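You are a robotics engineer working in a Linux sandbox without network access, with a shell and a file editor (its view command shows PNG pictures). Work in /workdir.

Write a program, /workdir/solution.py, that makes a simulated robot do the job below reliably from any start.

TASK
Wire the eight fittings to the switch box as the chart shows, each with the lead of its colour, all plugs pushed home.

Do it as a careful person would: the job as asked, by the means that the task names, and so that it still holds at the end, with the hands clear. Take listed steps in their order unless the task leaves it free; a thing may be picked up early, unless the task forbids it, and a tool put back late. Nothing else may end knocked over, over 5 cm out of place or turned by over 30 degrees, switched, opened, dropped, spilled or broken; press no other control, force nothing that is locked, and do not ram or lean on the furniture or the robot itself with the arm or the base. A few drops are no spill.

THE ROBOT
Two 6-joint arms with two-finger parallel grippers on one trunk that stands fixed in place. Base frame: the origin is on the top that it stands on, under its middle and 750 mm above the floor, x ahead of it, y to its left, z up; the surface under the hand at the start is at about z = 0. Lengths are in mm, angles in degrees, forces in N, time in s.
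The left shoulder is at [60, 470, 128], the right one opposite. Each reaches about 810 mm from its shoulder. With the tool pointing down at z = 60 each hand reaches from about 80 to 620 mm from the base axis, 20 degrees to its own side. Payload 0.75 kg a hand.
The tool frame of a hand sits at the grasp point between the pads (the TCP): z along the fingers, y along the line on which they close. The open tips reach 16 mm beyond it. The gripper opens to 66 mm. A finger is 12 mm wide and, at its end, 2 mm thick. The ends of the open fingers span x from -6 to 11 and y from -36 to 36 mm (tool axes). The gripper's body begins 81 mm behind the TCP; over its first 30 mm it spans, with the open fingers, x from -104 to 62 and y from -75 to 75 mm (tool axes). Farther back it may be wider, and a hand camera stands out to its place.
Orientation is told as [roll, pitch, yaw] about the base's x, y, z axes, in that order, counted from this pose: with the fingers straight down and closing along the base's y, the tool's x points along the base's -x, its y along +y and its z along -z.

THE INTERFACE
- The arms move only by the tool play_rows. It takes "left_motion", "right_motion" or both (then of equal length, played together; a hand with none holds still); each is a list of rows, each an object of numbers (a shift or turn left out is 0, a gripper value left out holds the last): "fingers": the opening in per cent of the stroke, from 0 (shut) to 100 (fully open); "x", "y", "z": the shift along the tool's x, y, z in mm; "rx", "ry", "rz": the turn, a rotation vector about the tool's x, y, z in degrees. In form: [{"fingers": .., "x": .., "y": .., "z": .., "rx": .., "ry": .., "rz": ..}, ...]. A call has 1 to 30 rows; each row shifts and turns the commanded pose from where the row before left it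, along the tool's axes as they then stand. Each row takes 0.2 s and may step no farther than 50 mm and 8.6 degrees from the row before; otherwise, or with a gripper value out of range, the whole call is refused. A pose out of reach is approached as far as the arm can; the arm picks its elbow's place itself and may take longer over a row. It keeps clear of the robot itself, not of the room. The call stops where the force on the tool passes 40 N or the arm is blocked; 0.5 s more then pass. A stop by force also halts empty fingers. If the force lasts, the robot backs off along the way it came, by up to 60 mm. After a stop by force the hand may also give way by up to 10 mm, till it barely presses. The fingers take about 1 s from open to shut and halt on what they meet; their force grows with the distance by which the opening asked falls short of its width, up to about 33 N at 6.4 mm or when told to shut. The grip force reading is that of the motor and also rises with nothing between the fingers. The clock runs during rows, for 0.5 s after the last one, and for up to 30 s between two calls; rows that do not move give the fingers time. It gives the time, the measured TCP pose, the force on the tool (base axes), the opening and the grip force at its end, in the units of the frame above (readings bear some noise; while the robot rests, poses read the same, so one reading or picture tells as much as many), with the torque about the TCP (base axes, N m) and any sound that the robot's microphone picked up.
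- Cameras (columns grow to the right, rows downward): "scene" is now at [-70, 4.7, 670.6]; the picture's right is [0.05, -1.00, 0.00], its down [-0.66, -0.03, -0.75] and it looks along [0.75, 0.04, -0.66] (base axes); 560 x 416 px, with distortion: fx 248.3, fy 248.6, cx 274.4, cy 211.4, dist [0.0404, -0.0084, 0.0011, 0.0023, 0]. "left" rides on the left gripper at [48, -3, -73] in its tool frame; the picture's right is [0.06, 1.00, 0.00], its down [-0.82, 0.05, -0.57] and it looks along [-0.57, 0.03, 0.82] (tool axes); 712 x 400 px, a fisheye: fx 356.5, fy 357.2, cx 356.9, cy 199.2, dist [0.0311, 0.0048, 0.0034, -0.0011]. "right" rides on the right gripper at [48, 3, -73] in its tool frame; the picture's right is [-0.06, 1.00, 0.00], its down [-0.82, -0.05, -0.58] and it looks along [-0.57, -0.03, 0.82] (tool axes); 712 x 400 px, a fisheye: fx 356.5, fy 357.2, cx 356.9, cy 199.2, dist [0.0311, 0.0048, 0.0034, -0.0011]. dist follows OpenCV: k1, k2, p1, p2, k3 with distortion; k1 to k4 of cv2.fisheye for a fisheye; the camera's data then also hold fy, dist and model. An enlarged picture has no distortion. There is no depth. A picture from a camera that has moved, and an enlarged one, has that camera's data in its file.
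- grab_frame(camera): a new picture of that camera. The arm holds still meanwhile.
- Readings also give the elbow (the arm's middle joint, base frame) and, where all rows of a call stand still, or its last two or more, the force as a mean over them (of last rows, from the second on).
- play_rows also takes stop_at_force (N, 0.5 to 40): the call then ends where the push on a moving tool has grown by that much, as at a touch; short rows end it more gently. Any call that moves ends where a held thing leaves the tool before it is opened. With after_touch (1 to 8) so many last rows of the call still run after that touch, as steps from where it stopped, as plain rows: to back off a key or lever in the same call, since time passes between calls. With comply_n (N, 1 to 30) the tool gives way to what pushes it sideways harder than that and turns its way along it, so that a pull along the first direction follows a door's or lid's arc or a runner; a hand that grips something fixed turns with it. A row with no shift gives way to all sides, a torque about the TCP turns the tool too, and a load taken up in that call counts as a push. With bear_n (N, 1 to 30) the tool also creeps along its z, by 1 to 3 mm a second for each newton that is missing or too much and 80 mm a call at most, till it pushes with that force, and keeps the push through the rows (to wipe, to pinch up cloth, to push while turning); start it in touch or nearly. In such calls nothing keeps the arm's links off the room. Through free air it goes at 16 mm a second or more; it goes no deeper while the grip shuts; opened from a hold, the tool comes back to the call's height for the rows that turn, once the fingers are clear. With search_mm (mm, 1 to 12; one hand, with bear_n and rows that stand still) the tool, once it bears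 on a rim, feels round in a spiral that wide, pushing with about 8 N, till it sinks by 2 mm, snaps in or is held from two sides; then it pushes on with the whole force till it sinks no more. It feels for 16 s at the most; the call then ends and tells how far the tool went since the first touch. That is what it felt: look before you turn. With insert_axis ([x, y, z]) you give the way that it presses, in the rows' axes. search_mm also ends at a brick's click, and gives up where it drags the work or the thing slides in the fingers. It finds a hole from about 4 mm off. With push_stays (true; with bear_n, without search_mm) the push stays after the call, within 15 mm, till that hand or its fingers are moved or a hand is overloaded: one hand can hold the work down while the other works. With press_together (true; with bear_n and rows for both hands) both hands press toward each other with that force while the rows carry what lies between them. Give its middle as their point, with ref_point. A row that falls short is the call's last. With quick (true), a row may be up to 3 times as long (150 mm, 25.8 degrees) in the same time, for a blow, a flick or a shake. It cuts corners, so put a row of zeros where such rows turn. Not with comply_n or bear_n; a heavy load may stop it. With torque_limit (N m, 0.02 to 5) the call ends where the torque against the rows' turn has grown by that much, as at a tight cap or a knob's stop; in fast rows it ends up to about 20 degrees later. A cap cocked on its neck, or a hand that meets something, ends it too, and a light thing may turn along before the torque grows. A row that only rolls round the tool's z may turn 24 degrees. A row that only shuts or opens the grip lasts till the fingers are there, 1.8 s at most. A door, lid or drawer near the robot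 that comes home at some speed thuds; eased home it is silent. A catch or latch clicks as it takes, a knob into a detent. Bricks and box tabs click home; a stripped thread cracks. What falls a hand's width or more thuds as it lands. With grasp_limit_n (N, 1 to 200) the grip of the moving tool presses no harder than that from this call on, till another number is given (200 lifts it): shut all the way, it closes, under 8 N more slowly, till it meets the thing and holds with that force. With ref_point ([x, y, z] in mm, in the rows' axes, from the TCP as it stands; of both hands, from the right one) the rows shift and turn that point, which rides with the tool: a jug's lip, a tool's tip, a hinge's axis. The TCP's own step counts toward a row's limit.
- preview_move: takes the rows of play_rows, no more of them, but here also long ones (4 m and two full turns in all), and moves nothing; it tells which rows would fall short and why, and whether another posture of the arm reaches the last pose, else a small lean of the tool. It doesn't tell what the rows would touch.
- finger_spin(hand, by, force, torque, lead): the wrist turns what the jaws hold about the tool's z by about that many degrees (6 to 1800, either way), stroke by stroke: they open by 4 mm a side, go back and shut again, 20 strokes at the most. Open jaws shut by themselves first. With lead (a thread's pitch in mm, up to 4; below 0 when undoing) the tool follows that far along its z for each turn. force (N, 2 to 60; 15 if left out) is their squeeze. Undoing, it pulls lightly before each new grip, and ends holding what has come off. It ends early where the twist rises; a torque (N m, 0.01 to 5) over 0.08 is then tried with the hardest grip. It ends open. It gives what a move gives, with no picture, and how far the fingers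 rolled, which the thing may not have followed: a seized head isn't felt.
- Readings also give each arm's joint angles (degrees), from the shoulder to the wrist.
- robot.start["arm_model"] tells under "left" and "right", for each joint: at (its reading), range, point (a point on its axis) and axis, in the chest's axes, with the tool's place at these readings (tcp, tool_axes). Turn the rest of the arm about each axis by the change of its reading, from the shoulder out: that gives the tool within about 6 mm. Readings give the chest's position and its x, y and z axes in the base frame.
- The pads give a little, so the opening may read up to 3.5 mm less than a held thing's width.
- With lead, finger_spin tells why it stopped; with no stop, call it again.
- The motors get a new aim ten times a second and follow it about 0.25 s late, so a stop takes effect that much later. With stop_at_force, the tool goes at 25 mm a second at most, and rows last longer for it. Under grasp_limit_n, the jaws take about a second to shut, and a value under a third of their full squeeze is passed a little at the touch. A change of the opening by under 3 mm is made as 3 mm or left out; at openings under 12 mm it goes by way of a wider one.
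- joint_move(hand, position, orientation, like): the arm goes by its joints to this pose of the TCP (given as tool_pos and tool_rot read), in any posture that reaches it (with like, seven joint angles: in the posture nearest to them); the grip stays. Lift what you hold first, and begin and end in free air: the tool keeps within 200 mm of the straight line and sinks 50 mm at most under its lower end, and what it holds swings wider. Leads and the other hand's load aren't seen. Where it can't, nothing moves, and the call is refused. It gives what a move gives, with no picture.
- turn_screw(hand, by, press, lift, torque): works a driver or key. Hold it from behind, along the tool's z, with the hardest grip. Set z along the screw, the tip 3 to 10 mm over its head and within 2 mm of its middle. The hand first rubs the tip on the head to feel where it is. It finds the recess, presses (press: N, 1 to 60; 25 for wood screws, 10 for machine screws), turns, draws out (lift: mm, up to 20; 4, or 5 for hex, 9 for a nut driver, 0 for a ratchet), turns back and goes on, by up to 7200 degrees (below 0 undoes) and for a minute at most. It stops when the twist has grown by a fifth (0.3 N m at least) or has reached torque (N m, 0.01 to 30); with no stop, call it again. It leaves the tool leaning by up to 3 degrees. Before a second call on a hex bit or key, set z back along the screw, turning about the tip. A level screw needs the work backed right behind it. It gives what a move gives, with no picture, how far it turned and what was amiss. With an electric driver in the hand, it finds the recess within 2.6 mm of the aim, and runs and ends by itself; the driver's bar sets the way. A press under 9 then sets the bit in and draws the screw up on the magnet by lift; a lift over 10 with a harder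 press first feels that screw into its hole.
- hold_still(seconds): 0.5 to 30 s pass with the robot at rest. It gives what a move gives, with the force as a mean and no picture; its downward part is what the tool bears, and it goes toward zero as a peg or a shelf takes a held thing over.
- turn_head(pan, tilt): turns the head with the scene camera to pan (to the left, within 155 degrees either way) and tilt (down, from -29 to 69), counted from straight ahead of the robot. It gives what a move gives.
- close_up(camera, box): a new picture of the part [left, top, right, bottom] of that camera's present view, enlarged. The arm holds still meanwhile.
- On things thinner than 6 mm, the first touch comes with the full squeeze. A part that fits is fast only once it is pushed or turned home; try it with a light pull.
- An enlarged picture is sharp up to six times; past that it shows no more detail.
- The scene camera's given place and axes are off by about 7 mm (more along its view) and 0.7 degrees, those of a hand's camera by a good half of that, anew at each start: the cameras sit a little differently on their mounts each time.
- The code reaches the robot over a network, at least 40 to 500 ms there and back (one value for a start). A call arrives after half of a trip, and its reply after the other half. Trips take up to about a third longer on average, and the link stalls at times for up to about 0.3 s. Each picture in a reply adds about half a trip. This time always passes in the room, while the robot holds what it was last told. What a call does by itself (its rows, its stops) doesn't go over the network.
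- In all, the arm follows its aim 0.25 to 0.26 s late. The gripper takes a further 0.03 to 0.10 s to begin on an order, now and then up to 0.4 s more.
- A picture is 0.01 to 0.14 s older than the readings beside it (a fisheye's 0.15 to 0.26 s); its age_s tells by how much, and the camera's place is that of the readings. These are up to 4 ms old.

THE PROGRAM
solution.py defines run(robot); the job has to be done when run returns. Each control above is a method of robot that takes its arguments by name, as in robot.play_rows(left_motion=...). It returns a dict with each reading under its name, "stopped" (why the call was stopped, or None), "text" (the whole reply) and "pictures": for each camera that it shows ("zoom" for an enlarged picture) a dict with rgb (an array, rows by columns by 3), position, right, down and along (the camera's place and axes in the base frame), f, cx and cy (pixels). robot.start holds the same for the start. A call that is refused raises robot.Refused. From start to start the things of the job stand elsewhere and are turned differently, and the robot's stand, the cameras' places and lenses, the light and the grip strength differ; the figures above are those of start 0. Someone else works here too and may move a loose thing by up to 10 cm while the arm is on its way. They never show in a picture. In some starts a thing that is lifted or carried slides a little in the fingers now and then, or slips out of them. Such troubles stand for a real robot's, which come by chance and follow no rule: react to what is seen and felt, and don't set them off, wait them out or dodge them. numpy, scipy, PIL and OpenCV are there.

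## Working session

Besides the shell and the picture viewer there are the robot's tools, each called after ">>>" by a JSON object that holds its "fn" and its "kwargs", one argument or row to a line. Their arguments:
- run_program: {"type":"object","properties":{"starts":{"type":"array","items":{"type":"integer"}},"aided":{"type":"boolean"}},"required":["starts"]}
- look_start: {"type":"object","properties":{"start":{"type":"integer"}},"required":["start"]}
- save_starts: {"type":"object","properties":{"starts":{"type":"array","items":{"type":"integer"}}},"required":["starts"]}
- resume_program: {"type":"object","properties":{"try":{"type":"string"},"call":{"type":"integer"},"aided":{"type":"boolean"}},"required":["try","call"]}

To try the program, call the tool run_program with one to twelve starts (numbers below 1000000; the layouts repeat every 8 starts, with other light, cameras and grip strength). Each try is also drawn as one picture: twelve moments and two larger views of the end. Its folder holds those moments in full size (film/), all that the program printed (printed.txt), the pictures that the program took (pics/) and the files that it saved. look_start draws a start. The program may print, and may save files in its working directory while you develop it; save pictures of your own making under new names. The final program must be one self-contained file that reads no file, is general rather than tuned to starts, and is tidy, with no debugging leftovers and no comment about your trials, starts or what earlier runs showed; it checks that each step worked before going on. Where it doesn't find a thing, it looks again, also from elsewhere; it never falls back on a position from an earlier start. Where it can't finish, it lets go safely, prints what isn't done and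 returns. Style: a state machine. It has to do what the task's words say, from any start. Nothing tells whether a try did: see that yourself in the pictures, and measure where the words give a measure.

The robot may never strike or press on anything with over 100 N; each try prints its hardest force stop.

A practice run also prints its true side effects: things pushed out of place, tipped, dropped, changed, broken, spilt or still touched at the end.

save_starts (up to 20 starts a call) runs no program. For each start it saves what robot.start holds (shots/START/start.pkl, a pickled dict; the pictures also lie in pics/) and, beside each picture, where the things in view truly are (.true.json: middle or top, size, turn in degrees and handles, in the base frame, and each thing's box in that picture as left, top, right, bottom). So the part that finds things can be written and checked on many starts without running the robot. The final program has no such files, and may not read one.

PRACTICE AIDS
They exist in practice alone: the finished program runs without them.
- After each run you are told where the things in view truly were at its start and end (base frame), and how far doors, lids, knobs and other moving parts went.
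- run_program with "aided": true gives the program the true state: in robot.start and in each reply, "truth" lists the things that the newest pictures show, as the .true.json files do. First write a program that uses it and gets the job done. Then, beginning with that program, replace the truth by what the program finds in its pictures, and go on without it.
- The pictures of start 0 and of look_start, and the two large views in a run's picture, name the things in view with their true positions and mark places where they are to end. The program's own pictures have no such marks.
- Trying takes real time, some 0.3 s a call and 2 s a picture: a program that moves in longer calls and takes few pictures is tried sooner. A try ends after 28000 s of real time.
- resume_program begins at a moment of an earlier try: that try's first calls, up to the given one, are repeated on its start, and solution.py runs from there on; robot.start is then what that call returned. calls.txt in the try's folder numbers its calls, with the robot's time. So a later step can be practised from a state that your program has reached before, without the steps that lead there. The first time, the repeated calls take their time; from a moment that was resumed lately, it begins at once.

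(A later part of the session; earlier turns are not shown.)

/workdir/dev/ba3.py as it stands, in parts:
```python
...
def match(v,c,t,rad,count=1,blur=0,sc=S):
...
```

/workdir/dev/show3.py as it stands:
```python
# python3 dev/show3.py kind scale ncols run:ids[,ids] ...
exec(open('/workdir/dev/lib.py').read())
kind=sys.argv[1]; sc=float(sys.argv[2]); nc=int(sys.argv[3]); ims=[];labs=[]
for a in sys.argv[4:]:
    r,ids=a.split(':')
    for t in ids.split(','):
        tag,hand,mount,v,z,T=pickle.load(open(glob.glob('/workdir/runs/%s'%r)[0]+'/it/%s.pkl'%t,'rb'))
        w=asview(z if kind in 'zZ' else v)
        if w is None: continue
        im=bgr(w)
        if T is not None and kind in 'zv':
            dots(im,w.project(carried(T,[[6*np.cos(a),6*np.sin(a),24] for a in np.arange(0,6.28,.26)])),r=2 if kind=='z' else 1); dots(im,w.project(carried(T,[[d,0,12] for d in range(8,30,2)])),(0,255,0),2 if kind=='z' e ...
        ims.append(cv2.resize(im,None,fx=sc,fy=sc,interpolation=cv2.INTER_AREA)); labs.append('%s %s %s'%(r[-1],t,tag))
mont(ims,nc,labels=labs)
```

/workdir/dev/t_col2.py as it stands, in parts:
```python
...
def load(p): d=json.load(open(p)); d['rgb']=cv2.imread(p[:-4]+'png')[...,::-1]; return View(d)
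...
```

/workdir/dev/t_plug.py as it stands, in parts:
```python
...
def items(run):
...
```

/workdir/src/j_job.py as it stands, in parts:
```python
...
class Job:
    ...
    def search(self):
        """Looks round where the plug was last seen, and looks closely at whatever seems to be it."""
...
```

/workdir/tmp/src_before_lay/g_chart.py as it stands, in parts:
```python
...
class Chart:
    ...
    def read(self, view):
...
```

```bash
cd /workdir; cat > dev/rest.py <<'EOF'
import re,sys,glob,collections,numpy as np
rows=[]
for d in sys.argv[1:]:
    L=open(d+'/log.txt').read().split('\n'); state=None; cur=None; last={}
    for l in L:
        if l and not l.startswith(' '): state=l.split()[0]
        m=re.match(r'    end (.+?) boot (\S+) lean \S+ want (\S+) spare (\S+)',l)
        if m: end=m.groups()
        if state=='seat':
            m=re.search(r'cmd (\d+) tip \[(.*)\]',l)
            if m: f=int(m[1]); tip=float(m[2].split()[2])
            m=re.search(r'plug (\S+) \[(.*?)\] \[(.*?)\] held',l)
            if m:
                p=np.array(m[2].split(),float); cur=dict(run=d[5:],sock=end[0],boot=end[1],want=end[2],spare=end[3],f=f,tip=tip+9.5,z=p[2],p=p,checks=[]); last[end[0]]=cur
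        if state=='check':
            m=re.search(r'plug (\S+) \[(.*?)\] \[(.*?)\] standing lean (\d+) boot (\S+)',l)
            if m:
                p=np.array(m[2].split(),float)
                for c in last.values():
                    if np.hypot(*(c['p']-p)[:2])<6: c['checks'].append((p[2],int(m[4]),int(m[5]),float(m[1])))
    rows+=last.values()
by=collections.defaultdict(list)
for r in rows:
    if r['checks']: by[r['sock']].append(r)
for s,v in sorted(by.items()):
    a=np.array([[r['tip'],r['z'],r['checks'][0][0],r['checks'][-1][0],r['checks'][-1][1]] for r in v])
    print('%-12s'%s,len(v),'mean',a.mean(0).round(1),'max',a.max(0))
for r in rows:
    if r['checks'] and max(r['z'],r['checks'][-1][0])>37.2: print(r['run'],r['sock'],r['boot'],r['want'],'spare',r['spare'],'f',r['f'],'%.1f'%r['tip'],r['z'],[tuple(map(float,c)) for c in r['checks']])
EOF
python3 dev/rest.py runs/025_* runs/026_* runs/027_*
```

```text
1            31 mean [36.  36.1 36.6 36.6  1.2] max [36.6 36.4 37.1 37.1  3. ]
2            31 mean [36.3 36.4 37.2 37.   0.3] max [36.8 36.9 37.8 37.9  1. ]
3            31 mean [36.3 36.4 36.4 36.5  0.5] max [36.6 36.7 37.  37.3  2. ]
4            31 mean [36.2 36.4 37.4 37.2  0.5] max [36.8 36.9 39.1 37.9  2. ]
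5            31 mean [36.1 36.4 36.6 36.6  0.6] max [37.  36.7 37.4 37.   1. ]
6            31 mean [36.3 36.4 37.  36.9  0.4] max [36.8 37.  37.9 37.8  1. ]
7            31 mean [36.2 36.4 36.6 36.6  0.6] max [36.7 36.8 37.4 37.5  2. ]
8            31 mean [36.2 36.4 36.9 37.   0.2] max [36.8 36.7 37.3 37.4  1. ]
BILGE PUMP   31 mean [36.1 36.5 36.3 36.7  3.5] max [37.8 37.9 37.8 38.6  5. ]
BLOWER       31 mean [36.2 36.4 37.  36.9  0.3] max [36.9 36.7 37.4 37.4  1. ]
BOW LIGHT    31 mean [36.2 36.3 36.7 36.7  1.2] max [36.6 36.6 37.3 38.7  4. ]
CAMERA       31 mean [36.3 36.4 36.9 36.9  0.2] max [36.9 36.8 37.4 37.6  1. ]
HORN         31 mean [36.1 36.3 37.1 37.1  0.3] max [36.6 36.7 37.9 37.7  1. ]
RADIO        31 mean [36.1 36.2 36.9 37.   0.8] max [36.7 36.5 38.3 37.3  2. ]
SOUNDER      31 mean [36.2 36.6 36.6 36.5  0.9] max [37.1 37.5 37.4 37.5  4. ]
STERN LIGHT  31 mean [36.4 36.5 37.4 37.5  0.3] max [36.9 36.9 38.3 39.1  1. ]
025_start57 STERN LIGHT 110 114 spare 133 f 16 36.3 36.2 [(37.4, 0.0, 111.0, 0.93), (37.6, 0.0, 109.0, 0.93)]
025_start57 4 78 79 spare 37 f 16 36.3 36.4 [(37.2, 2.0, 79.0, 0.96), (37.5, 2.0, 80.0, 0.98)]
025_start57 HORN -118 -114 spare 60 f 16 36.2 36.6 [(37.3, 3.0, -119.0, 0.96), (37.3, 1.0, -119.0, 0.95)]
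025_start58 HORN -118 -114 spare 34 f 16 35.9 36.2 [(37.1, 1.0, -118.0, 0.94), (37.4, 0.0, -118.0, 0.95)]
025_start59 STERN LIGHT 110 114 spare 134 f 16 36.4 36.4 [(36.9, 1.0, 111.0, 0.94), (37.6, 0.0, 109.0, 0.94)]
025_start59 8 104 105 spare 37 f 24 36.5 36.7 [(37.2, 4.0, 106.0, 0.97), (37.3, 1.0, 106.0, 0.97)]
025_start59 HORN -118 -114 spare 48 f 16 36.0 36.2 [(37.3, 0.0, -118.0, 0.96), (37.4, 0.0, -118.0, 0.98)]
025_start60 4 78 79 spare 30 f 16 36.3 36.4 [(38.0, 1.0, 79.0, 0.96), (37.2, 1.0, 79.0, 0.96), (37.5, 0.0, 79.0, 0.98)]
025_start61 STERN LIGHT 110 114 spare 136 f 16 36.3 36.5 [(37.1, 1.0, 110.0, 0.94), (37.6, 0.0, 110.0, 0.93)]
025_start61 2 86 87 spare 67 f 16 36.5 36.6 [(37.0, 1.0, 86.0, 0.99), (37.5, 1.0, 84.0, 0.99)]
025_start61 HORN -118 -114 spare 59 f 16 36.0 36.2 [(37.4, 1.0, -119.0, 0.96), (37.5, 1.0, -118.0, 0.95)]
025_start62 STERN LIGHT 110 114 spare 125 f 16 36.2 36.5 [(37.3, 1.0, 111.0, 0.91), (37.5, 0.0, 110.0, 0.92)]
025_start62 BOW LIGHT -94 -90 spare 114 f 16 36.3 36.4 [(37.0, 0.0, -95.0, 0.87), (38.0, 1.0, -94.0, 0.87), (38.7, 1.0, -94.0, 0.75)]
025_start62 HORN -118 -114 spare 82 f 16 35.8 36.1 [(37.5, 0.0, -118.0, 0.93), (37.3, 0.0, -117.0, 0.95)]
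025_start63 CAMERA 62 66 spare 54 f 16 36.2 36.3 [(37.1, 1.0, 63.0, 0.94), (37.4, 0.0, 64.0, 0.96)]
026_start100 STERN LIGHT 110 114 spare 137 f 16 36.2 36.4 [(37.6, 0.0, 111.0, 0.92), (37.8, 0.0, 109.0, 0.94)]
026_start100 4 78 79 spare 33 f 16 36.4 36.4 [(37.7, 0.0, 79.0, 0.97), (37.6, 0.0, 78.0, 0.97)]
026_start101 STERN LIGHT 110 114 spare 137 f 16 36.9 36.6 [(37.9, 1.0, 111.0, 0.93), (37.8, 1.0, 109.0, 0.94)]
026_start101 4 78 79 spare 50 f 16 36.8 36.9 [(37.7, 3.0, 79.0, 0.95), (37.6, 1.0, 78.0, 0.97)]
026_start101 2 86 87 spare 66 f 16 36.2 36.5 [(37.2, 1.0, 85.0, 0.99), (37.3, 0.0, 83.0, 0.99)]
026_start102 STERN LIGHT 110 114 spare 123 f 16 36.2 36.5 [(37.4, 2.0, 110.0, 0.93), (37.5, 1.0, 109.0, 0.92)]
026_start102 CAMERA 62 66 spare 32 f 16 36.2 36.4 [(37.1, 0.0, 62.0, 0.94), (37.3, 0.0, 64.0, 0.94)]
026_start102 8 107 105 spare 29 f 16 36.4 36.4 [(36.8, 2.0, 108.0, 0.94), (37.4, 0.0, 109.0, 0.96)]
026_start102 HORN -118 -114 spare 67 f 16 36.1 36.2 [(37.6, 1.0, -119.0, 0.97), (37.7, 0.0, -118.0, 0.97)]
026_start103 STERN LIGHT 110 114 spare 152 f 16 36.2 36.4 [(37.5, 0.0, 110.0, 0.93), (37.6, 0.0, 109.0, 0.93)]
026_start103 6 111 112 spare 32 f 16 36.5 36.7 [(37.9, 3.0, -61.0, 0.81), (37.4, 0.0, -87.0, 0.83)]
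026_start103 4 78 79 spare 45 f 16 36.4 36.6 [(37.8, 2.0, 80.0, 0.97), (37.9, 1.0, 79.0, 0.96)]
026_start104 STERN LIGHT 110 114 spare 153 f 16 36.4 36.4 [(37.5, 1.0, 112.0, 0.93), (37.4, 0.0, 110.0, 0.94)]
026_start104 4 78 79 spare 52 f 16 36.4 36.3 [(37.9, 0.0, 79.0, 0.96), (37.6, 0.0, 78.0, 0.96)]
026_start104 2 86 87 spare 90 f 16 36.5 36.7 [(37.5, 1.0, 87.0, 0.99), (37.9, 1.0, 85.0, 0.99)]
026_start104 8 107 105 spare 25 f 16 35.6 36.5 [(37.1, 2.0, 106.0, 0.96), (37.4, 0.0, 106.0, 0.97)]
026_start112 STERN LIGHT 110 114 spare 155 f 16 36.7 36.7 [(37.5, 0.0, 111.0, 0.93), (37.7, 0.0, 110.0, 0.95)]
026_start112 6 114 112 spare 27 f 16 36.2 36.3 [(37.2, 0.0, -15.0, 0.85), (37.3, 0.0, 115.0, 0.93)]
026_start112 BLOWER 86 66 spare 27 f 16 36.3 36.7 [(36.9, 2.0, 87.0, 0.97), (37.4, 0.0, 91.0, 0.96)]
026_start112 2 86 87 spare 87 f 16 36.3 36.7 [(37.4, 2.0, 87.0, 0.98), (37.4, 0.0, 84.0, 0.99)]
026_start112 8 107 105 spare 28 f 16 36.2 36.4 [(37.1, 2.0, 107.0, 0.97), (37.3, 0.0, 108.0, 0.96)]
026_start56 STERN LIGHT 110 114 spare 150 f 16 36.4 36.6 [(37.4, 1.0, 111.0, 0.94), (37.8, 1.0, 110.0, 0.94)]
026_start56 6 114 112 spare 25 f 16 36.6 36.5 [(37.4, 1.0, -61.0, 0.83), (37.5, 0.0, 115.0, 0.91)]
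026_start56 CAMERA 62 66 spare 42 f 16 36.8 36.8 [(37.3, 3.0, 61.0, 0.92), (37.6, 0.0, 63.0, 0.94)]
026_start56 2 86 87 spare 88 f 16 36.5 36.6 [(37.6, 1.0, 86.0, 0.99), (37.4, 1.0, 84.0, 0.93)]
026_start96 STERN LIGHT 110 114 spare 152 f 16 36.7 36.8 [(38.3, 3.0, 109.0, 0.95), (37.6, 3.0, 110.0, 0.9), (37.9, 1.0, 107.0, 0.93)]
026_start96 4 78 79 spare 48 f 16 36.1 36.3 [(37.8, 1.0, 79.0, 0.96), (37.8, 0.0, 78.0, 0.97)]
026_start96 2 86 87 spare 87 f 16 36.2 36.5 [(37.4, 1.0, 86.0, 0.99), (37.3, 0.0, 83.0, 0.99)]
026_start96 SOUNDER -82 -66 spare 20 f 24 35.9 37.5 [(37.3, 4.0, -84.0, 0.95), (38.1, 4.0, -84.0, 0.94), (37.5, 4.0, -84.0, 0.9)]
026_start97 STERN LIGHT 110 114 spare 136 f 16 36.3 36.4 [(37.2, 2.0, 110.0, 0.94), (37.8, 1.0, 110.0, 0.92)]
026_start97 6 111 112 spare 33 f 16 36.4 36.5 [(37.5, 1.0, 111.0, 0.88), (37.8, 1.0, -79.0, 0.79)]
026_start97 7 -94 -93 spare 25 f 20 35.9 36.4 [(36.6, 2.0, -95.0, 0.96), (37.5, 1.0, -96.0, 0.93)]
026_start98 STERN LIGHT 110 114 spare 164 f 16 36.5 36.7 [(37.3, 1.0, 112.0, 0.92), (37.7, 0.0, 111.0, 0.93)]
026_start98 HORN -118 -114 spare 37 f 16 36.2 36.5 [(37.1, 3.0, -119.0, 0.96), (37.5, 1.0, -119.0, 0.96)]
026_start99 4 78 79 spare 42 f 16 36.2 36.2 [(38.2, 0.0, 79.0, 0.97), (37.7, 1.0, 79.0, 0.93), (37.7, 0.0, 78.0, 0.96)]
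026_start99 CAMERA 62 66 spare 40 f 16 36.9 36.4 [(37.1, 3.0, 62.0, 0.93), (37.3, 0.0, 64.0, 0.94)]
026_start99 HORN -118 -114 spare 51 f 16 36.1 36.0 [(37.6, 0.0, -118.0, 0.96), (37.5, 0.0, -117.0, 0.96)]
027_start200 STERN LIGHT 110 114 spare 152 f 16 36.4 36.4 [(37.5, 2.0, 110.0, 0.95), (37.4, 1.0, 108.0, 0.95)]
027_start200 BLOWER 86 66 spare 30 f 16 36.3 36.3 [(36.8, 0.0, 85.0, 0.97), (37.3, 0.0, 91.0, 0.98)]
027_start200 4 78 79 spare 39 f 16 36.3 36.4 [(38.3, 3.0, 92.0, 0.97), (37.1, 2.0, 92.0, 0.94), (37.4, 1.0, 89.0, 0.97)]
027_start201 STERN LIGHT 110 114 spare 131 f 16 36.2 36.3 [(37.2, 0.0, 110.0, 0.94), (37.4, 0.0, 109.0, 0.94)]
027_start202 HORN -118 -114 spare 37 f 16 35.9 36.1 [(37.6, 0.0, -118.0, 0.96), (37.4, 0.0, -118.0, 0.96)]
027_start203 STERN LIGHT 110 114 spare 134 f 16 36.5 36.3 [(37.4, 1.0, 110.0, 0.95), (37.4, 0.0, 108.0, 0.94)]
027_start204 STERN LIGHT 110 114 spare 141 f 16 36.2 36.5 [(36.9, 1.0, 110.0, 0.94), (37.3, 0.0, 109.0, 0.95)]
027_start204 RADIO 110 114 spare 91 f 16 36.2 36.4 [(36.6, 3.0, 111.0, 0.98), (37.3, 1.0, 109.0, 0.98)]
027_start205 CAMERA 62 66 spare 46 f 16 36.1 36.3 [(36.9, 0.0, 62.0, 0.94), (37.3, 0.0, 64.0, 0.96)]
027_start206 STERN LIGHT 110 114 spare 122 f 16 36.3 36.2 [(37.4, 0.0, 110.0, 0.92), (37.3, 0.0, 109.0, 0.92)]
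027_start206 HORN -118 -114 spare 67 f 16 35.9 36.1 [(36.9, 0.0, -118.0, 0.96), (37.3, 0.0, -117.0, 0.96)]
027_start207 STERN LIGHT 110 114 spare 155 f 16 36.3 36.3 [(37.7, 1.0, 111.0, 0.94), (37.6, 0.0, 108.0, 0.93)]
027_start207 BILGE PUMP -82 -66 spare 23 f 24 35.9 37.9 [(37.8, 3.0, 76.0, 0.81), (38.2, 4.0, -82.0, 0.89), (38.6, 4.0, -81.0, 0.87)]
027_start208 STERN LIGHT 110 114 spare 175 f 16 36.3 36.3 [(37.7, 1.0, 113.0, 0.93), (37.7, 0.0, 112.0, 0.93)]
027_start208 SOUNDER -94 -66 spare 19 f 20 37.1 37.5 [(37.4, 1.0, -95.0, 0.89), (37.5, 1.0, -94.0, 0.92)]
027_start211 STERN LIGHT 110 114 spare 132 f 16 36.6 36.5 [(37.3, 1.0, 111.0, 0.93), (38.1, 1.0, 110.0, 0.93), (39.1, 1.0, 110.0, 0.64)]
027_start211 6 111 112 spare 47 f 20 36.8 37.0 [(37.0, 1.0, 111.0, 0.93), (37.8, 0.0, -80.0, 0.82)]
027_start211 4 78 79 spare 42 f 16 36.4 36.6 [(37.5, 3.0, 83.0, 0.97), (37.8, 2.0, 84.0, 0.86)]
027_start211 8 107 105 spare 25 f 16 36.3 36.6 [(37.3, 3.0, 110.0, 0.95), (37.4, 1.0, 110.0, 0.96)]
027_start211 HORN -118 -114 spare 48 f 16 36.3 36.4 [(37.4, 1.0, -118.0, 0.95), (37.3, 0.0, -117.0, 0.95)]
027_start214 STERN LIGHT 110 114 spare 121 f 16 36.5 36.5 [(37.5, 0.0, 110.0, 0.93), (37.4, 0.0, 109.0, 0.93)]
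027_start214 6 111 112 spare 37 f 20 36.4 36.7 [(37.4, 3.0, -68.0, 0.83), (37.3, 0.0, -80.0, 0.82)]
027_start214 HORN -118 -114 spare 66 f 16 36.2 36.3 [(37.4, 1.0, -118.0, 0.95), (37.4, 0.0, -117.0, 0.97)]
027_start216 STERN LIGHT 110 114 spare 157 f 16 36.4 36.5 [(37.3, 1.0, 111.0, 0.91), (37.8, 0.0, 110.0, 0.93)]
027_start216 BLOWER 86 66 spare 29 f 16 36.4 36.6 [(37.0, 1.0, 87.0, 0.96), (37.4, 0.0, 91.0, 0.96)]
027_start216 4 78 79 spare 39 f 16 36.2 36.5 [(38.0, 1.0, 80.0, 0.97), (37.1, 0.0, 80.0, 0.93), (37.8, 0.0, 79.0, 0.97)]
027_start216 2 86 87 spare 88 f 16 36.8 36.7 [(37.8, 1.0, 86.0, 0.98), (37.3, 0.0, 83.0, 0.98)]
027_start216 3 -83 -79 spare 25 f 16 36.6 36.3 [(36.3, 1.0, -85.0, 0.95), (37.3, 1.0, -84.0, 0.94)]
```

```bash
cd /workdir; python3 dev/show3.py Z 0.6 3 027_start207:79,80,81,144,145 027_start205:81; grep -n -A12 "end BILGE" runs/027_start205/log.txt | cut -c1-170 | head -5
```

```text
368:    end BILGE PUMP boot -94 lean 0 want -66 spare 28
369-enter t 557.6
370-    [82] marks 10 corr [ 0.2  0.1 -0.5  0.   0.1 -0. ]
371-    [82] plug 0.91 [ 92.9 -99.6  51.3] [ 0.3 -0.3] held lean 0 boot -93 off [-0.  0. -0.] [0. 0. 0.] hold [-0.4  0.1 13.4] 25
372-    trim t 568.6 [  94.8 -101.2   70.9] [  0.7 -25.6  75.4] F [-0.1, -0.4, -0.7] w 12.6 3.2
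```

View /workdir/tmp/m.png

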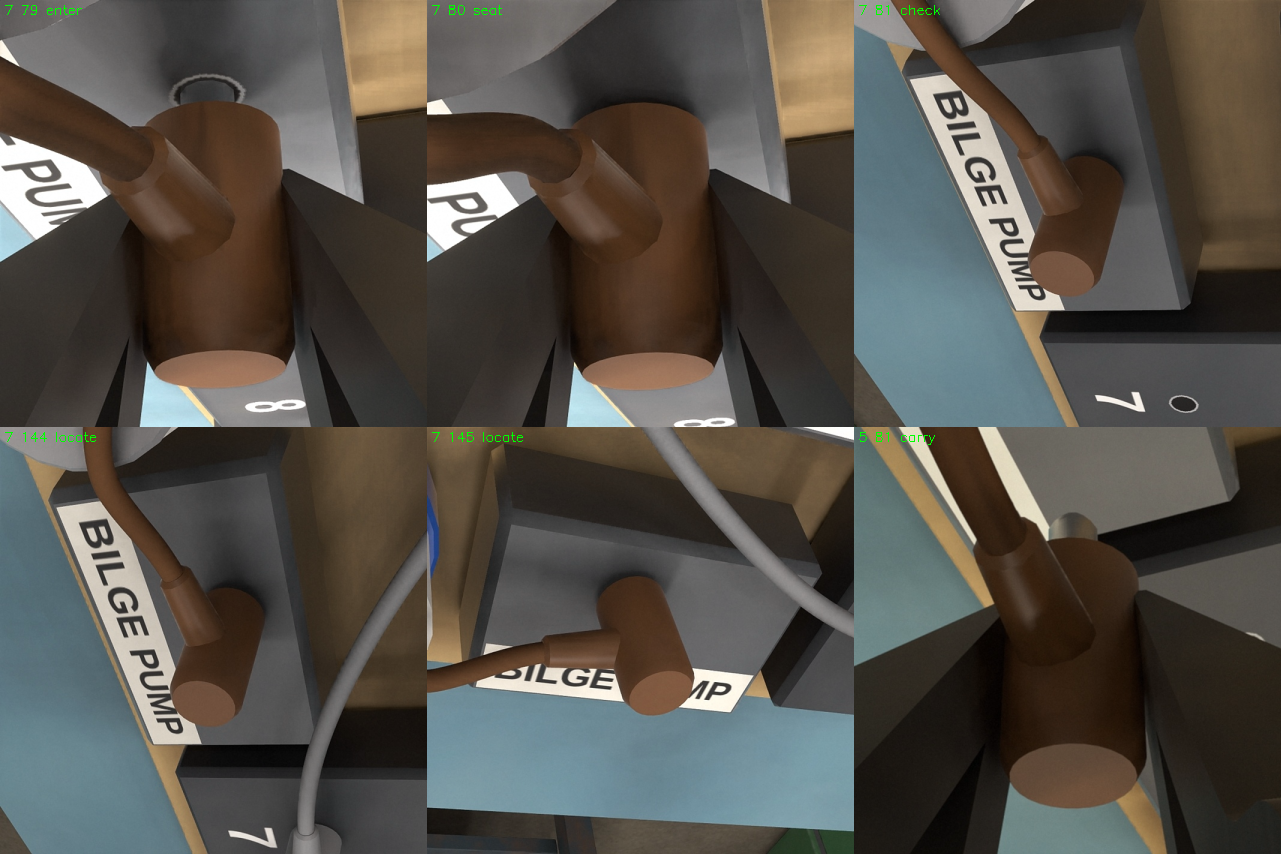

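```bash
cd /workdir; cat >> dev/rest.py <<'EOF'
print()
for s in ('BILGE PUMP','BOW LIGHT','SOUNDER'):
    for r in sorted(by[s],key=lambda r:int(r['boot'])): print(s,r['run'],r['boot'],'spare',r['spare'],'f',r['f'],r['z'],[tuple(map(float,c[:3])) for c in r['checks'][-1:]])
EOF
python3 dev/rest.py runs/025_* runs/026_* runs/027_* | sed -n '/^$/,$p' | grep -E "^BILGE"; ls runs/027_start205/ runs/027_start205/film | head -40
```

```text
BILGE PUMP 026_start96 -130 spare 17 f 16 36.5 [(36.1, 0.0, -131.0)]
BILGE PUMP 027_start200 -130 spare 15 f 24 36.2 [(36.5, 1.0, -131.0)]
BILGE PUMP 026_start104 -118 spare 11 f 20 36.7 [(36.2, 1.0, -120.0)]
BILGE PUMP 026_start112 -118 spare 17 f 16 36.4 [(36.4, 1.0, -122.0)]
BILGE PUMP 026_start56 -118 spare 14 f 16 36.5 [(36.5, 0.0, -119.0)]
BILGE PUMP 027_start208 -118 spare 16 f 20 36.4 [(36.6, 1.0, -118.0)]
BILGE PUMP 027_start216 -118 spare 17 f 20 36.4 [(36.0, 1.0, -120.0)]
BILGE PUMP 025_start58 -94 spare 24 f 20 36.5 [(36.7, 5.0, -94.0)]
BILGE PUMP 025_start61 -94 spare 28 f 24 36.4 [(36.8, 4.0, -93.0)]
BILGE PUMP 025_start63 -94 spare 21 f 20 36.1 [(36.8, 4.0, -94.0)]
BILGE PUMP 026_start101 -94 spare 30 f 24 36.5 [(36.7, 4.0, -93.0)]
BILGE PUMP 026_start106 -94 spare 23 f 24 36.7 [(36.5, 5.0, 64.0)]
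BILGE PUMP 026_start98 -94 spare 23 f 24 36.9 [(36.9, 4.0, -93.0)]
BILGE PUMP 026_start99 -94 spare 29 f 20 36.7 [(36.6, 5.0, -92.0)]
BILGE PUMP 027_start201 -94 spare 28 f 16 36.5 [(36.5, 4.0, -93.0)]
BILGE PUMP 027_start202 -94 spare 25 f 20 36.2 [(36.8, 5.0, -92.0)]
BILGE PUMP 027_start205 -94 spare 28 f 20 37.1 [(37.1, 4.0, -94.0)]
BILGE PUMP 027_start206 -94 spare 29 f 20 36.2 [(37.2, 4.0, -93.0)]
BILGE PUMP 027_start214 -94 spare 30 f 16 36.7 [(36.4, 4.0, -93.0)]
BILGE PUMP 025_start57 -82 spare 28 f 20 36.2 [(36.7, 4.0, -82.0)]
BILGE PUMP 025_start59 -82 spare 24 f 16 36.6 [(36.7, 5.0, -82.0)]
BILGE PUMP 025_start60 -82 spare 35 f 20 36.3 [(36.7, 4.0, -80.0)]
BILGE PUMP 025_start62 -82 spare 25 f 16 36.5 [(36.7, 4.0, -82.0)]
BILGE PUMP 026_start100 -82 spare 30 f 20 36.5 [(36.7, 5.0, -84.0)]
BILGE PUMP 026_start102 -82 spare 36 f 24 36.5 [(36.5, 4.0, -81.0)]
BILGE PUMP 026_start103 -82 spare 25 f 20 36.3 [(36.4, 4.0, -80.0)]
BILGE PUMP 026_start97 -82 spare 25 f 16 36.7 [(36.5, 5.0, -81.0)]
BILGE PUMP 027_start203 -82 spare 26 f 24 36.4 [(36.8, 4.0, -81.0)]
BILGE PUMP 027_start204 -82 spare 30 f 16 36.3 [(36.7, 5.0, -81.0)]
BILGE PUMP 027_start207 -82 spare 23 f 24 37.9 [(38.6, 4.0, -81.0)]
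BILGE PUMP 027_start211 -82 spare 25 f 20 36.3 [(36.4, 4.0, -82.0)]
runs/027_start205/:
calls.txt
film
film.png
it
log.txt
pics
printed.txt
solution.py

runs/027_start205/film:
00_0s.png
01_31s.png
02_78s.png
03_115s.png
04_169s.png
05_240s.png
06_336s.png
07_464s.png
08_637s.png
09_751s.png
10_881s.png
11_1008s.png
```

```bash
cd /workdir; for r in 027_start200 027_start205 027_start216 027_start203; do echo $r; grep -E "^locate" runs/$r/log.txt | awk '{print $4,$(NF-2),$(NF-1)}' | tr '\n' ';'; echo; python3 - <<EOF
import pickle,glob
o=[]
for f in sorted(glob.glob('runs/$r/it/*.pkl'),key=lambda s:int(s.split('/')[-1][:-4])):
    t=pickle.load(open(f,'rb'))[0]
    if t=='overview': o.append(f.split('/')[-1][:-4])
print(o)
EOF
done
```

```text
027_start200
WHITE STERN LIGHT;WHITE -> 6;YELLOW -> BLOWER;YELLOW -> 4;BLUE -> CAMERA;BLUE -> 2;RED -> RADIO;RED -> 8;BROWN BILGE PUMP;BROWN -> 3;GREY BOW LIGHT;GREY -> 7;GREY BOW LIGHT;ORANGE -> HORN;ORANGE -> 5;PURPLE -> SOUNDER;PURPLE -> 1;
['27', '44', '60', '75', '92', '115', '130', '163']
027_start205
WHITE STERN LIGHT;WHITE -> 6;YELLOW -> BLOWER;YELLOW -> 4;BLUE -> CAMERA;BLUE -> 2;RED -> RADIO;RED -> 8;BROWN BILGE PUMP;BROWN -> 3;GREY BOW LIGHT;GREY -> 7;ORANGE -> HORN;ORANGE -> 5;PURPLE -> SOUNDER;PURPLE -> 1;
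['27', '43', '61', '77', '93', '108', '123', '138']
027_start216
WHITE STERN LIGHT;WHITE -> 6;YELLOW -> BLOWER;YELLOW -> 4;BLUE -> CAMERA;BLUE -> 2;RED -> RADIO;RED -> 8;BROWN BILGE PUMP;BROWN BILGE PUMP;BROWN -> 3;GREY BOW LIGHT;GREY -> 7;GREY BOW LIGHT;ORANGE -> HORN;ORANGE -> 5;PURPLE -> SOUNDER;PURPLE -> 1;
['27', '43', '59', '75', '107', '129', '157', '174']
027_start203
WHITE STERN LIGHT;WHITE -> 6;YELLOW -> BLOWER;YELLOW -> 4;BLUE -> CAMERA;BLUE -> 2;RED -> RADIO;RED -> 8;BROWN BILGE PUMP;BROWN -> 3;GREY BOW LIGHT;GREY -> 7;ORANGE -> HORN;ORANGE -> 5;PURPLE -> SOUNDER;PURPLE -> 1;
['26', '42', '57', '73', '92', '107', '130', '145']
```

```bash
cd /workdir; python3 dev/show3.py V 0.75 3 027_start200:92,115,163 027_start205:93,108,138 027_start216:107,129,174 027_start203:92,107,145
```

```text
(no output)
```

View /workdir/tmp/m.png

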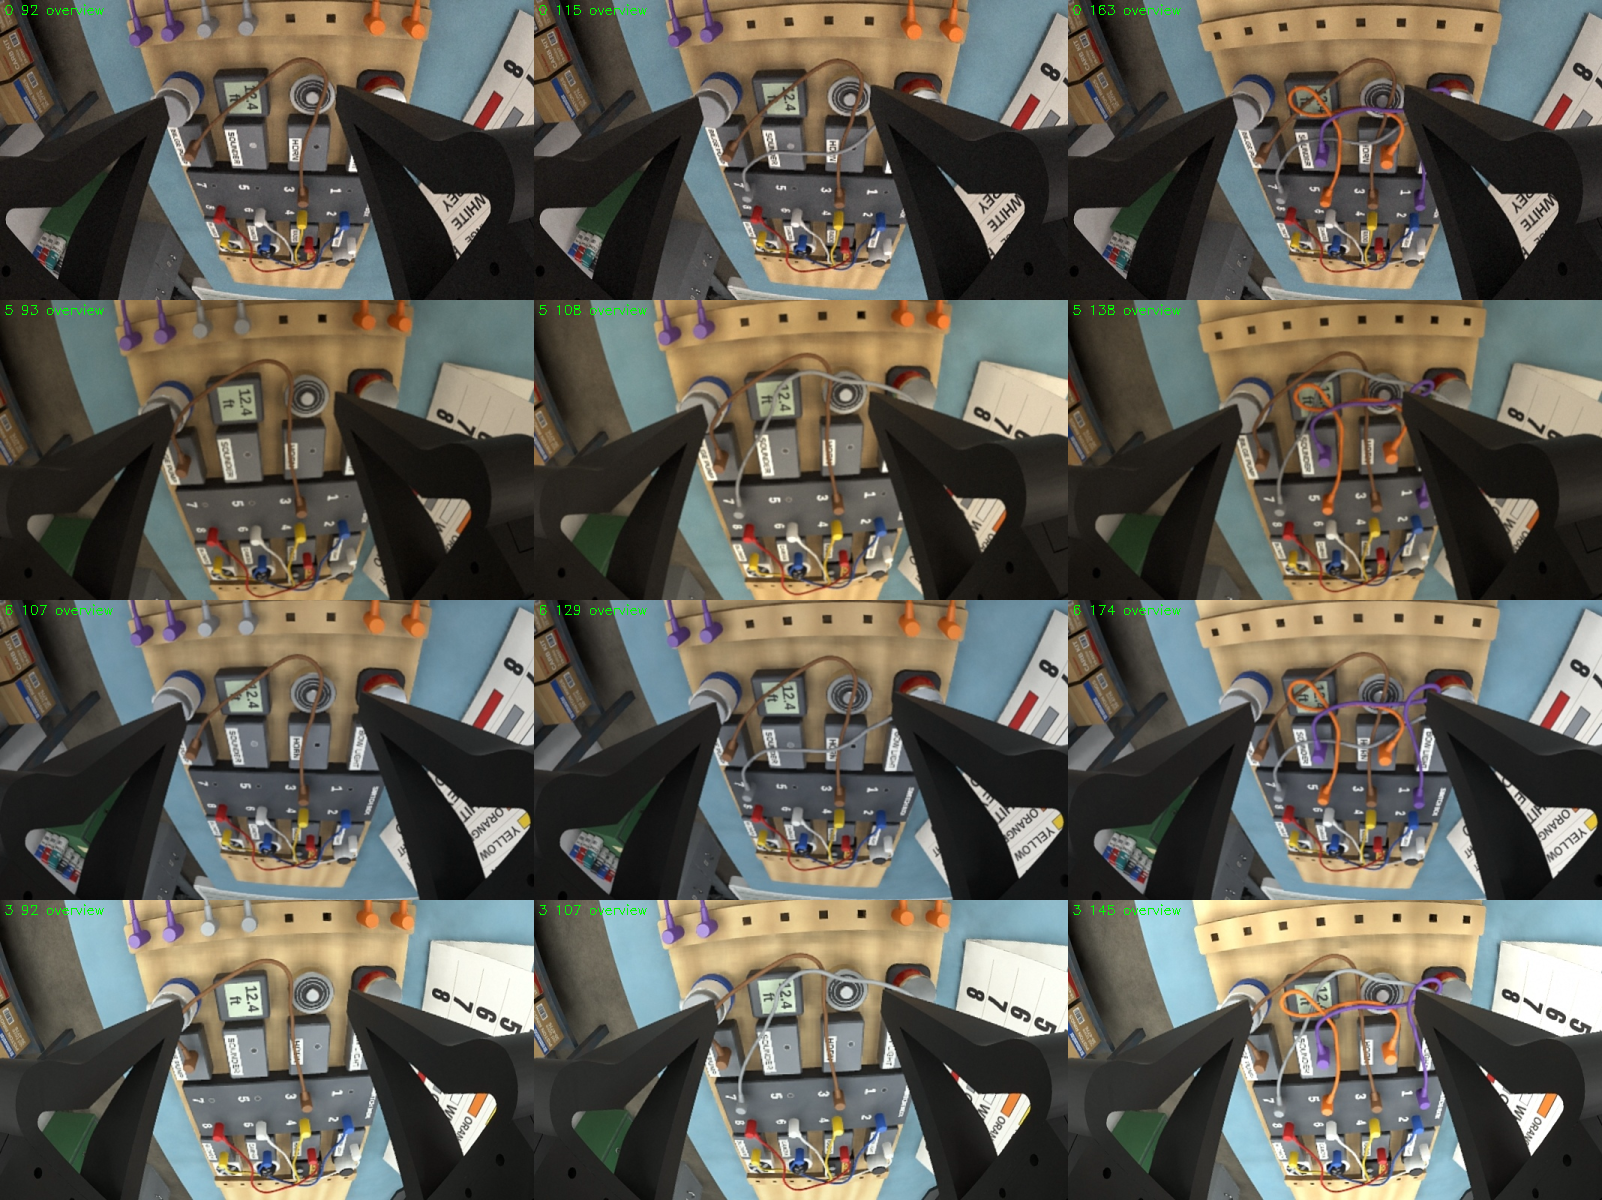

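```bash
cd /workdir; cat > dev/tries.py <<'EOF'
import re,sys,collections
T=collections.defaultdict(list)
for d in sys.argv[1:]:
    lay=int(d.split('start')[1])%8; c=collections.Counter(); hole=None
    for l in open(d+'/log.txt'):
        m=re.match(r'    end (.+?) boot',l)
        if m: hole=m[1]
        if l.startswith('enter'): c[hole]+=1
    for h,n in c.items(): T[h,lay==0].append(n)
for h in sorted({h for h,_ in T}): print('%-12s'%h,'L0',''.join(str(min(n,9)) for n in T[h,True]),' other',''.join(str(min(n,9)) for n in T[h,False]))
EOF
python3 dev/tries.py runs/024_* runs/025_* runs/026_* runs/027_*
```

```text
1            L0 1111111  other 1112111111111111111111111111
2            L0 1111111  other 1111111111111111111111111111
3            L0 1111111  other 1111111111111111111112111311
4            L0 1111111  other 1111111111111111111121111111
5            L0 1111113  other 1115111111112211111112211111
6            L0 1111111  other 1111111111111111111111211121
7            L0 1121111  other 1112121111111111121111111111
8            L0 1111111  other 2112112111111111111111111111
BILGE PUMP   L0 1211113  other 1111111211121111111111211111
BLOWER       L0 1111111  other 1131111111111111111121111111
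BOW LIGHT    L0 2222222  other 1211111211111111111111111111
CAMERA       L0 1111121  other 1121111111111111111111111111
HORN         L0 1122111  other 1113111113111111111111211211
RADIO        L0 1111111  other 1112111111111111111111111121
SOUNDER      L0 1313311  other 1111111111111111111111111111
STERN LIGHT  L0 1111121  other 1131111111111111111111111111
```

```bash
cd /workdir; ls runs | cut -d_ -f1 | uniq -c | tr '\n' ' '; cat > dev/stands.py <<'EOF'
import re,sys,numpy as np
for d in sys.argv[1:]:
    try: L=open(d+'/log.txt').read().split('\n')
    except: continue
    for i,l in enumerate(L):
        if l.startswith('stand t'):
            end=next(x for x in L[i::-1] if x.startswith('    end'))
            who=next(x for x in L[i::-1] if x.startswith(('locate','search')))
            j=next(k for k in range(i+1,len(L)) if L[k] and L[k][0]!=' ')
            fits=[x for x in L[i:j] if '] plug' in x]
            f=re.search(r'plug (\S+) \[(.*?)\].*lean (\d+).*hold \[(.*?)\] (\d+)',fits[-1]) if fits else None
            res=L[j].split()[0]
            if res=='release':
                k=next((k for k in range(j,len(L)) if L[k].startswith('locate')),None)
                if k:
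                    n=next(m for m in range(k+1,len(L)) if L[m] and L[m][0]!=' ')
                    s=[x for x in L[k:n] if '] plug' in x]
                    g=re.search(r'plug (\S+) \[(.*?)\].*(standing|loose) lean (\d+) boot (\S+)',s[-1])
                    res='%s %s lean %s boot %s'%(g[3],g[1],g[4],g[5])
            print(d[5:],' '.join(who.split()[3:]),'|',' '.join(end.split()[1:7]),'|',f and (f[1],f[2].split()[2],f[3],'h',f[4].split()[2],f[5]),'->',res)
EOF
python3 dev/stands.py runs/019_* runs/02[0-7]_* | tr -d "'"
```

```text
      1 002       1 003       1 004       1 005       8 006       1 009       1 010       2 011       2 012       1 013       1 014       1 015       1 016       1 017       8 018       4 019       4 020       4 021       4 022       4 023       4 024       8 025      12 026      12 027 023_start24 PURPLE (-1, 6) -> SOUNDER right | (-1, 6) boot -90 lean 0 | (0.91, 25.1, 1, h, 12.7, 34) -> standing 0.92 lean 1 boot -96
023_start24 PURPLE (-1, 6) -> SOUNDER right | (-1, 5) boot -90 lean 0 | (0.91, 25.3, 1, h, 14.9, 34) -> standing 0.75 lean 33 boot -84
023_start24 PURPLE (-1, 5) -> SOUNDER right | (-1, 4) boot -90 lean 0 | (0.79, 24.9, 2, h, 20.7, 60) -> standing 0.91 lean 6 boot -51
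024_start1 RED None -> RADIO left | (1, 7) boot 166 lean 10 | (0.78, 31.8, 9, h, 24.8, 78) -> lift
024_start1 RED None -> RADIO left | (1, 4) boot -6 lean 20 | (0.84, 30.9, 15, h, 25.2, 76) -> lift
024_start1 RED None -> RADIO left | (1, 5) boot -6 lean 20 | (0.68, 27.3, 8, h, 25.8, 63) -> loose 0.84 lean 93 boot -52
024_start1 RED None -> RADIO left | (1, 6) boot 14 lean 0 | (0.94, 24.7, 0, h, 26.1, 29) -> loose 0.84 lean 70 boot -54
024_start1 RED None -> RADIO left | (1, 3) boot 14 lean 0 | (0.65, 25.5, 1, h, 25.7, 56) -> loose 0.75 lean 83 boot 6
024_start1 GREY None -> BOW LIGHT right | (-1, 5) boot -14 lean 10 | (0.85, 25.6, 10, h, 22.8, 60) -> standing 0.86 lean 7 boot -12
024_start1 ORANGE (-1, 0) -> 5 right | (-1, 5) boot -166 lean 0 | (0.84, 27.6, 1, h, 16., 12) -> standing 0.64 lean 14 boot 163
024_start2 YELLOW None -> BLOWER left | (1, 5) boot 70 lean 10 | (0.93, 25.9, 7, h, 29.5, 59) -> standing 0.94 lean 0 boot 70
024_start2 BLUE None -> 2 left | (1, 0) boot 14 lean 0 | (0.79, 24.3, 1, h, 24.6, 9) -> standing 0.93 lean 1 boot 7
024_start2 BROWN None -> BILGE PUMP right | (-1, 3) boot -90 lean 10 | (0.67, 26.5, 6, h, 27.6, 59) -> standing 0.86 lean 1 boot -88
024_start2 GREY None -> 7 right | (-1, 4) boot -166 lean 20 | (0.78, 26.8, 18, h, 23.1, 61) -> lift
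024_start2 GREY None -> 7 right | (-1, 3) boot -146 lean 20 | (0.80, 28.4, 20, h, 23.4, 57) -> lift
024_start2 GREY None -> 7 right | (-1, 5) boot -146 lean 10 | (0.77, 25.9, 10, h, 23.7, 54) -> standing 0.88 lean 0 boot -158
024_start3 WHITE None -> STERN LIGHT left | (1, 3) boot -6 lean 10 | (0.58, 28.1, 3, h, 25.2, 60) -> standing 0.66 lean 23 boot -52
024_start3 BLUE None -> CAMERA left | (1, 1) boot 90 lean 0 | (0.72, 28., 1, h, 28.8, 21) -> standing 0.78 lean 26 boot -51
024_start3 BLUE None -> 2 left | (1, 5) boot 166 lean 10 | (0.74, 25.8, 9, h, 26.7, 79) -> standing 0.76 lean 9 boot 163
024_start3 RED None -> 8 left | (1, 0) boot 14 lean 10 | (0.80, 25.3, 9, h, 25.5, 79) -> standing 0.68 lean 17 boot -21
024_start3 ORANGE None -> 5 right | (-1, 5) boot -166 lean 0 | (0.85, 23.9, 1, h, 23.9, 32) -> standing 0.95 lean 11 boot 171
024_start3 YELLOW None -> BLOWER left | (1, 3) boot 166 lean 10 | (0.75, 25.8, 8, h, 25., 77) -> loose 0.30 lean 109 boot 150
024_start3 YELLOW None -> BLOWER left | (1, 4) boot 166 lean 0 | (0.61, 25.9, 1, h, 20.6, 48) -> loose 0.79 lean 91 boot 111
024_start5 BLUE None -> CAMERA left | (1, 1) boot 90 lean 0 | (0.87, 25.1, 1, h, 25.5, 31) -> standing 0.95 lean 0 boot 81
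024_start5 RED None -> 8 left | (1, 7) boot 166 lean 0 | (0.83, 25.5, 1, h, 22.6, 51) -> standing 0.93 lean 0 boot 167
024_start5 GREY None -> BOW LIGHT right | (-1, 4) boot -90 lean 0 | (0.88, 26.9, 1, h, 24.8, 13) -> standing 0.94 lean 4 boot -129
024_start5 ORANGE 5 -> 5 left | (1, 6) boot -154 lean 10 | (0.90, 26.1, 9, h, 22., 38) -> standing 0.95 lean 3 boot 164
024_start5 ORANGE (1, 6) -> 5 left | (1, 7) boot 166 lean 0 | (0.88, 26.6, 0, h, 15.3, 10) -> standing 0.96 lean 3 boot 133
024_start5 ORANGE (1, 7) -> 5 left | (1, 5) boot 166 lean 0 | (0.93, 24.4, 0, h, 9.3, 2) -> standing 0.96 lean 0 boot 131
024_start5 ORANGE None -> HORN left | (1, 4) boot -5 lean 20 | (0.42, 27., 2, h, 22.2, 49) -> recover
024_start5 ORANGE None -> HORN left | (1, 5) boot 146 lean 0 | (0.78, 25., 2, h, 27.1, 45) -> loose 0.66 lean 79 boot -144
024_start5 ORANGE None -> HORN left | (1, 2) boot 54 lean 10 | (0.82, 26.7, 15, h, 20.5, 50) -> loose 0.73 lean 91 boot -111
024_start5 ORANGE None -> HORN left | (1, 3) boot 14 lean 0 | (0.86, 32., 4, h, 15.7, 34) -> lift
024_start5 ORANGE None -> HORN left | (1, 6) boot -174 lean 0 | (0.90, 26.4, 0, h, 15.4, 37) -> standing 0.64 lean 16 boot -172
024_start5 ORANGE None -> 5 right | (-1, 0) boot -14 lean 10 | (0.91, 24.8, 11, h, 16.6, 50) -> standing 0.88 lean 11 boot -33
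025_start57 YELLOW (1, 4) -> 4 left | (1, 4) boot 20 lean 0 | (0.76, 29.2, 5, h, 28.7, 23) -> lift
025_start57 YELLOW (1, 4) -> 4 left | (1, 3) boot 20 lean 0 | (0.55, 26.2, 5, h, 29.6, 15) -> loose 0.80 lean 60 boot -15
025_start59 RED None -> 8 left | (1, 6) boot 161 lean 10 | (0.83, 33.5, 11, h, 22.6, 51) -> lift
025_start59 RED None -> 8 left | (1, 7) boot 161 lean 10 | (0.83, 26.8, 9, h, 22.6, 51) -> standing 0.96 lean 2 boot 170
025_start62 ORANGE None -> 5 right | (-1, 0) boot 8 lean 30 | (0.86, 30.7, 23, h, 24.3, 72) -> lift
025_start62 ORANGE None -> 5 right | (-1, 1) boot -13 lean 20 | (0.87, 28.9, 18, h, 24.5, 65) -> lift
025_start62 ORANGE None -> 5 right | (-1, 5) boot 174 lean 10 | (0.84, 26.8, 10, h, 25., 53) -> standing 0.76 lean 21 boot 145
026_start104 PURPLE None -> 1 right | (-1, 0) boot -14 lean 0 | (0.81, 24.2, 1, h, 20.9, 36) -> standing 0.71 lean 18 boot 4
026_start96 PURPLE (-1, 6) -> SOUNDER right | (-1, 6) boot -91 lean 0 | (0.94, 26.7, 1, h, 9.7, 29) -> standing 0.94 lean 2 boot -95
027_start202 YELLOW None -> BLOWER left | (1, 3) boot 125 lean 40 | (0.41, 23.5, 14, h, 22.3, 59) -> recover
027_start202 YELLOW None -> BLOWER left | (1, 5) boot 133 lean 30 | (0.57, 28.2, 7, h, 21.5, 39) -> lift
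027_start202 YELLOW None -> BLOWER left | (1, 2) boot 113 lean 0 | (0.55, 25.1, 2, h, 20.3, 38) -> loose 0.79 lean 91 boot 117
027_start202 YELLOW (1, 2) -> BLOWER left | (1, 2) boot 117 lean 20 | (0.87, 26.1, 6, h, 23.7, 53) -> standing 0.96 lean 3 boot 116
027_start207 BROWN BILGE PUMP -> BILGE PUMP right | (-1, 3) boot -166 lean 0 | (0.86, 26.2, 0, h, 10.2, 34) -> loose 0.22 lean 68 boot 175
027_start207 BROWN None -> BILGE PUMP right | (-1, 2) boot -14 lean 10 | (0.88, 25.1, 9, h, 19.4, 53) -> loose 0.26 lean 47 boot -96
027_start207 BROWN None -> BILGE PUMP right | (-1, 4) boot -164 lean 30 | (0.42, 26.3, 6, h, 27.4, 45) -> recover
027_start208 ORANGE (-1, 0) -> 5 right | (-1, 0) boot -17 lean 0 | (0.88, 25.4, 1, h, 18.9, 39) -> standing 0.91 lean 1 boot -16
027_start216 BROWN (-1, 3) -> BILGE PUMP right | (-1, 3) boot -70 lean 0 | (0.88, 27.5, 2, h, 16.6, 55) -> standing 0.88 lean 5 boot -69
```

```bash
cd /workdir; cat > dev/marks.py <<'EOF'
import re,sys,collections,numpy as np
C=collections.defaultdict(list)
for d in sys.argv[1:]:
    state=None;big=[]
    for l in open(d+'/log.txt'):
        if l[0]!=' ': state=l.split()[0]; t=l.split()[2]
        m=re.match(r'    \[(\d+)\] marks (\d+) corr \[(.*)\]',l)
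        if m:
            C[state].append(int(m[2])); c=np.array(m[3].split(),float)
            if state not in('calibrate','read_chart') and (np.abs(c[:3]).max()>1.3 or int(m[2])<4 and state in('locate','check')): big.append('%s:%s n%s %s'%(m[1],state[:3],m[2],c[:3]))
    if big: print(d[5:],'; '.join(big))
for s,v in C.items(): v=np.array(v); print(s,len(v),'zero',(v==0).sum(),'pct',np.percentile(v,[1,5,25,50]))
EOF
python3 dev/marks.py runs/025_* runs/026_* runs/027_* | cut -c1-900
```

```text
025_start57 139:loc n3 [0.1 0.1 0. ]
025_start58 37:loc n3 [ 0.1 -0.1  0.1]
025_start60 123:loc n3 [0.1 0.  0.2]
025_start62 82:che n18 [-0.6  0.3 -1.5]; 115:loc n0 [0. 0. 0.]; 151:loc n0 [0. 0. 0.]; 152:loc n0 [0. 0. 0.]; 170:loc n0 [0. 0. 0.]
026_start101 117:loc n3 [-0.  -0.  -0.1]
026_start102 105:loc n0 [0. 0. 0.]
026_start103 99:loc n0 [0. 0. 0.]; 115:loc n3 [0.  0.1 0.1]
026_start104 28:car n12 [-0.5 -0.4 -1.4]; 132:loc n3 [0.1 0.2 0.1]; 147:loc n0 [0. 0. 0.]; 161:loc n0 [0. 0. 0.]
026_start112 78:car n8 [1.9 0.2 0.3]; 159:loc n0 [0. 0. 0.]; 166:che n11 [0.4 0.1 1.6]; 171:che n3 [-0.   0.2  0.1]
026_start56 102:ent n4 [ 0.8 -0.8  2.4]; 105:lif n6 [-0.8  0.8 -2.5]; 112:loc n0 [0. 0. 0.]
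026_start96 164:loc n0 [0. 0. 0.]; 170:rel n14 [0.2 0.4 1.5]
026_start97 131:loc n3 [-0.2  0.4 -0. ]
026_start98 36:loc n0 [0. 0. 0.]; 118:loc n3 [ 0.1 -0.1  0.1]
027_start200 157:loc n3 [-0.1  0.3 -0. ]; 170:che n3 [ 0.2 -0.2  0. ]
027_start201 117:loc n3 [ 0.1 -0.1  0. ]
027_start202 94:loc n3 [-0.  -0.3  0. ]; 189:loc n0 [0. 0. 0.]
027_start203 74:che n11 [-0.1 -0.3  1.4]; 139:loc n3 [ 0.1 -0.2 -0.1]
027_start205 37:loc n3 [-0.3  0.1 -0.2]; 87:loc n3 [-0.2 -0.  -0. ]; 154:che n14 [-0.2  0.1 -1.6]
027_start206 100:loc n0 [0. 0. 0.]
027_start207 167:loc n0 [0. 0. 0.]; 168:loc n0 [0. 0. 0.]; 199:loc n0 [0. 0. 0.]; 213:rec n20 [-2.  -1.1  0.3]; 230:sea n7 [-0.1 -1.2 -1.4]; 233:sea n19 [-1.   2.2  1. ]; 273:che n12 [ 0.6 -1.8 -0.8]; 274:che n9 [-2.4 -2.   0.5]
027_start208 152:loc n0 [0. 0. 0.]; 165:che n3 [ 0.1 -0.1 -0. ]
027_start211 51:rel n22 [-0.9 -1.6 -0.1]; 52:che n16 [ 1.5  1.1 -0.1]; 126:loc n0 [0. 0. 0.]
027_start216 79:car n8 [ 3.6 -1.2 -0.4]; 168:loc n0 [0. 0. 0.]
calibrate 345 zero 14 pct [ 0.  7. 15. 19.]
read_chart 84 zero 9 pct [ 0.  0.  6. 11.]
locate 708 zero 20 pct [0. 4. 7. 9.]
lift 566 zero 366 pct [0. 0. 0. 0.]
carry 531 zero 7 pct [ 0.  6.  8. 10.]
enter 1155 zero 15 pct [0. 3. 5. 7.]
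seat 527 zero 23 pct [0. 3. 4. 6.]
check 1032 zero 0 pct [ 5.31 10.   12.   15.  ]
release 250 zero 0 pct [13. 14. 18. 21.]
stand 38 zero 29 pct [0. 0. 0. 0.]
recover 20 zero 2 pct [ 0.  0. 17. 19.]
search 65 zero 14 pct [0. 0. 3. 9.]
tow 4 zero 0 pct [4.06 4.3  5.5  6.5 ]
sweep 65 zero 1 pct [1.92 3.2  6.   7.  ]
```

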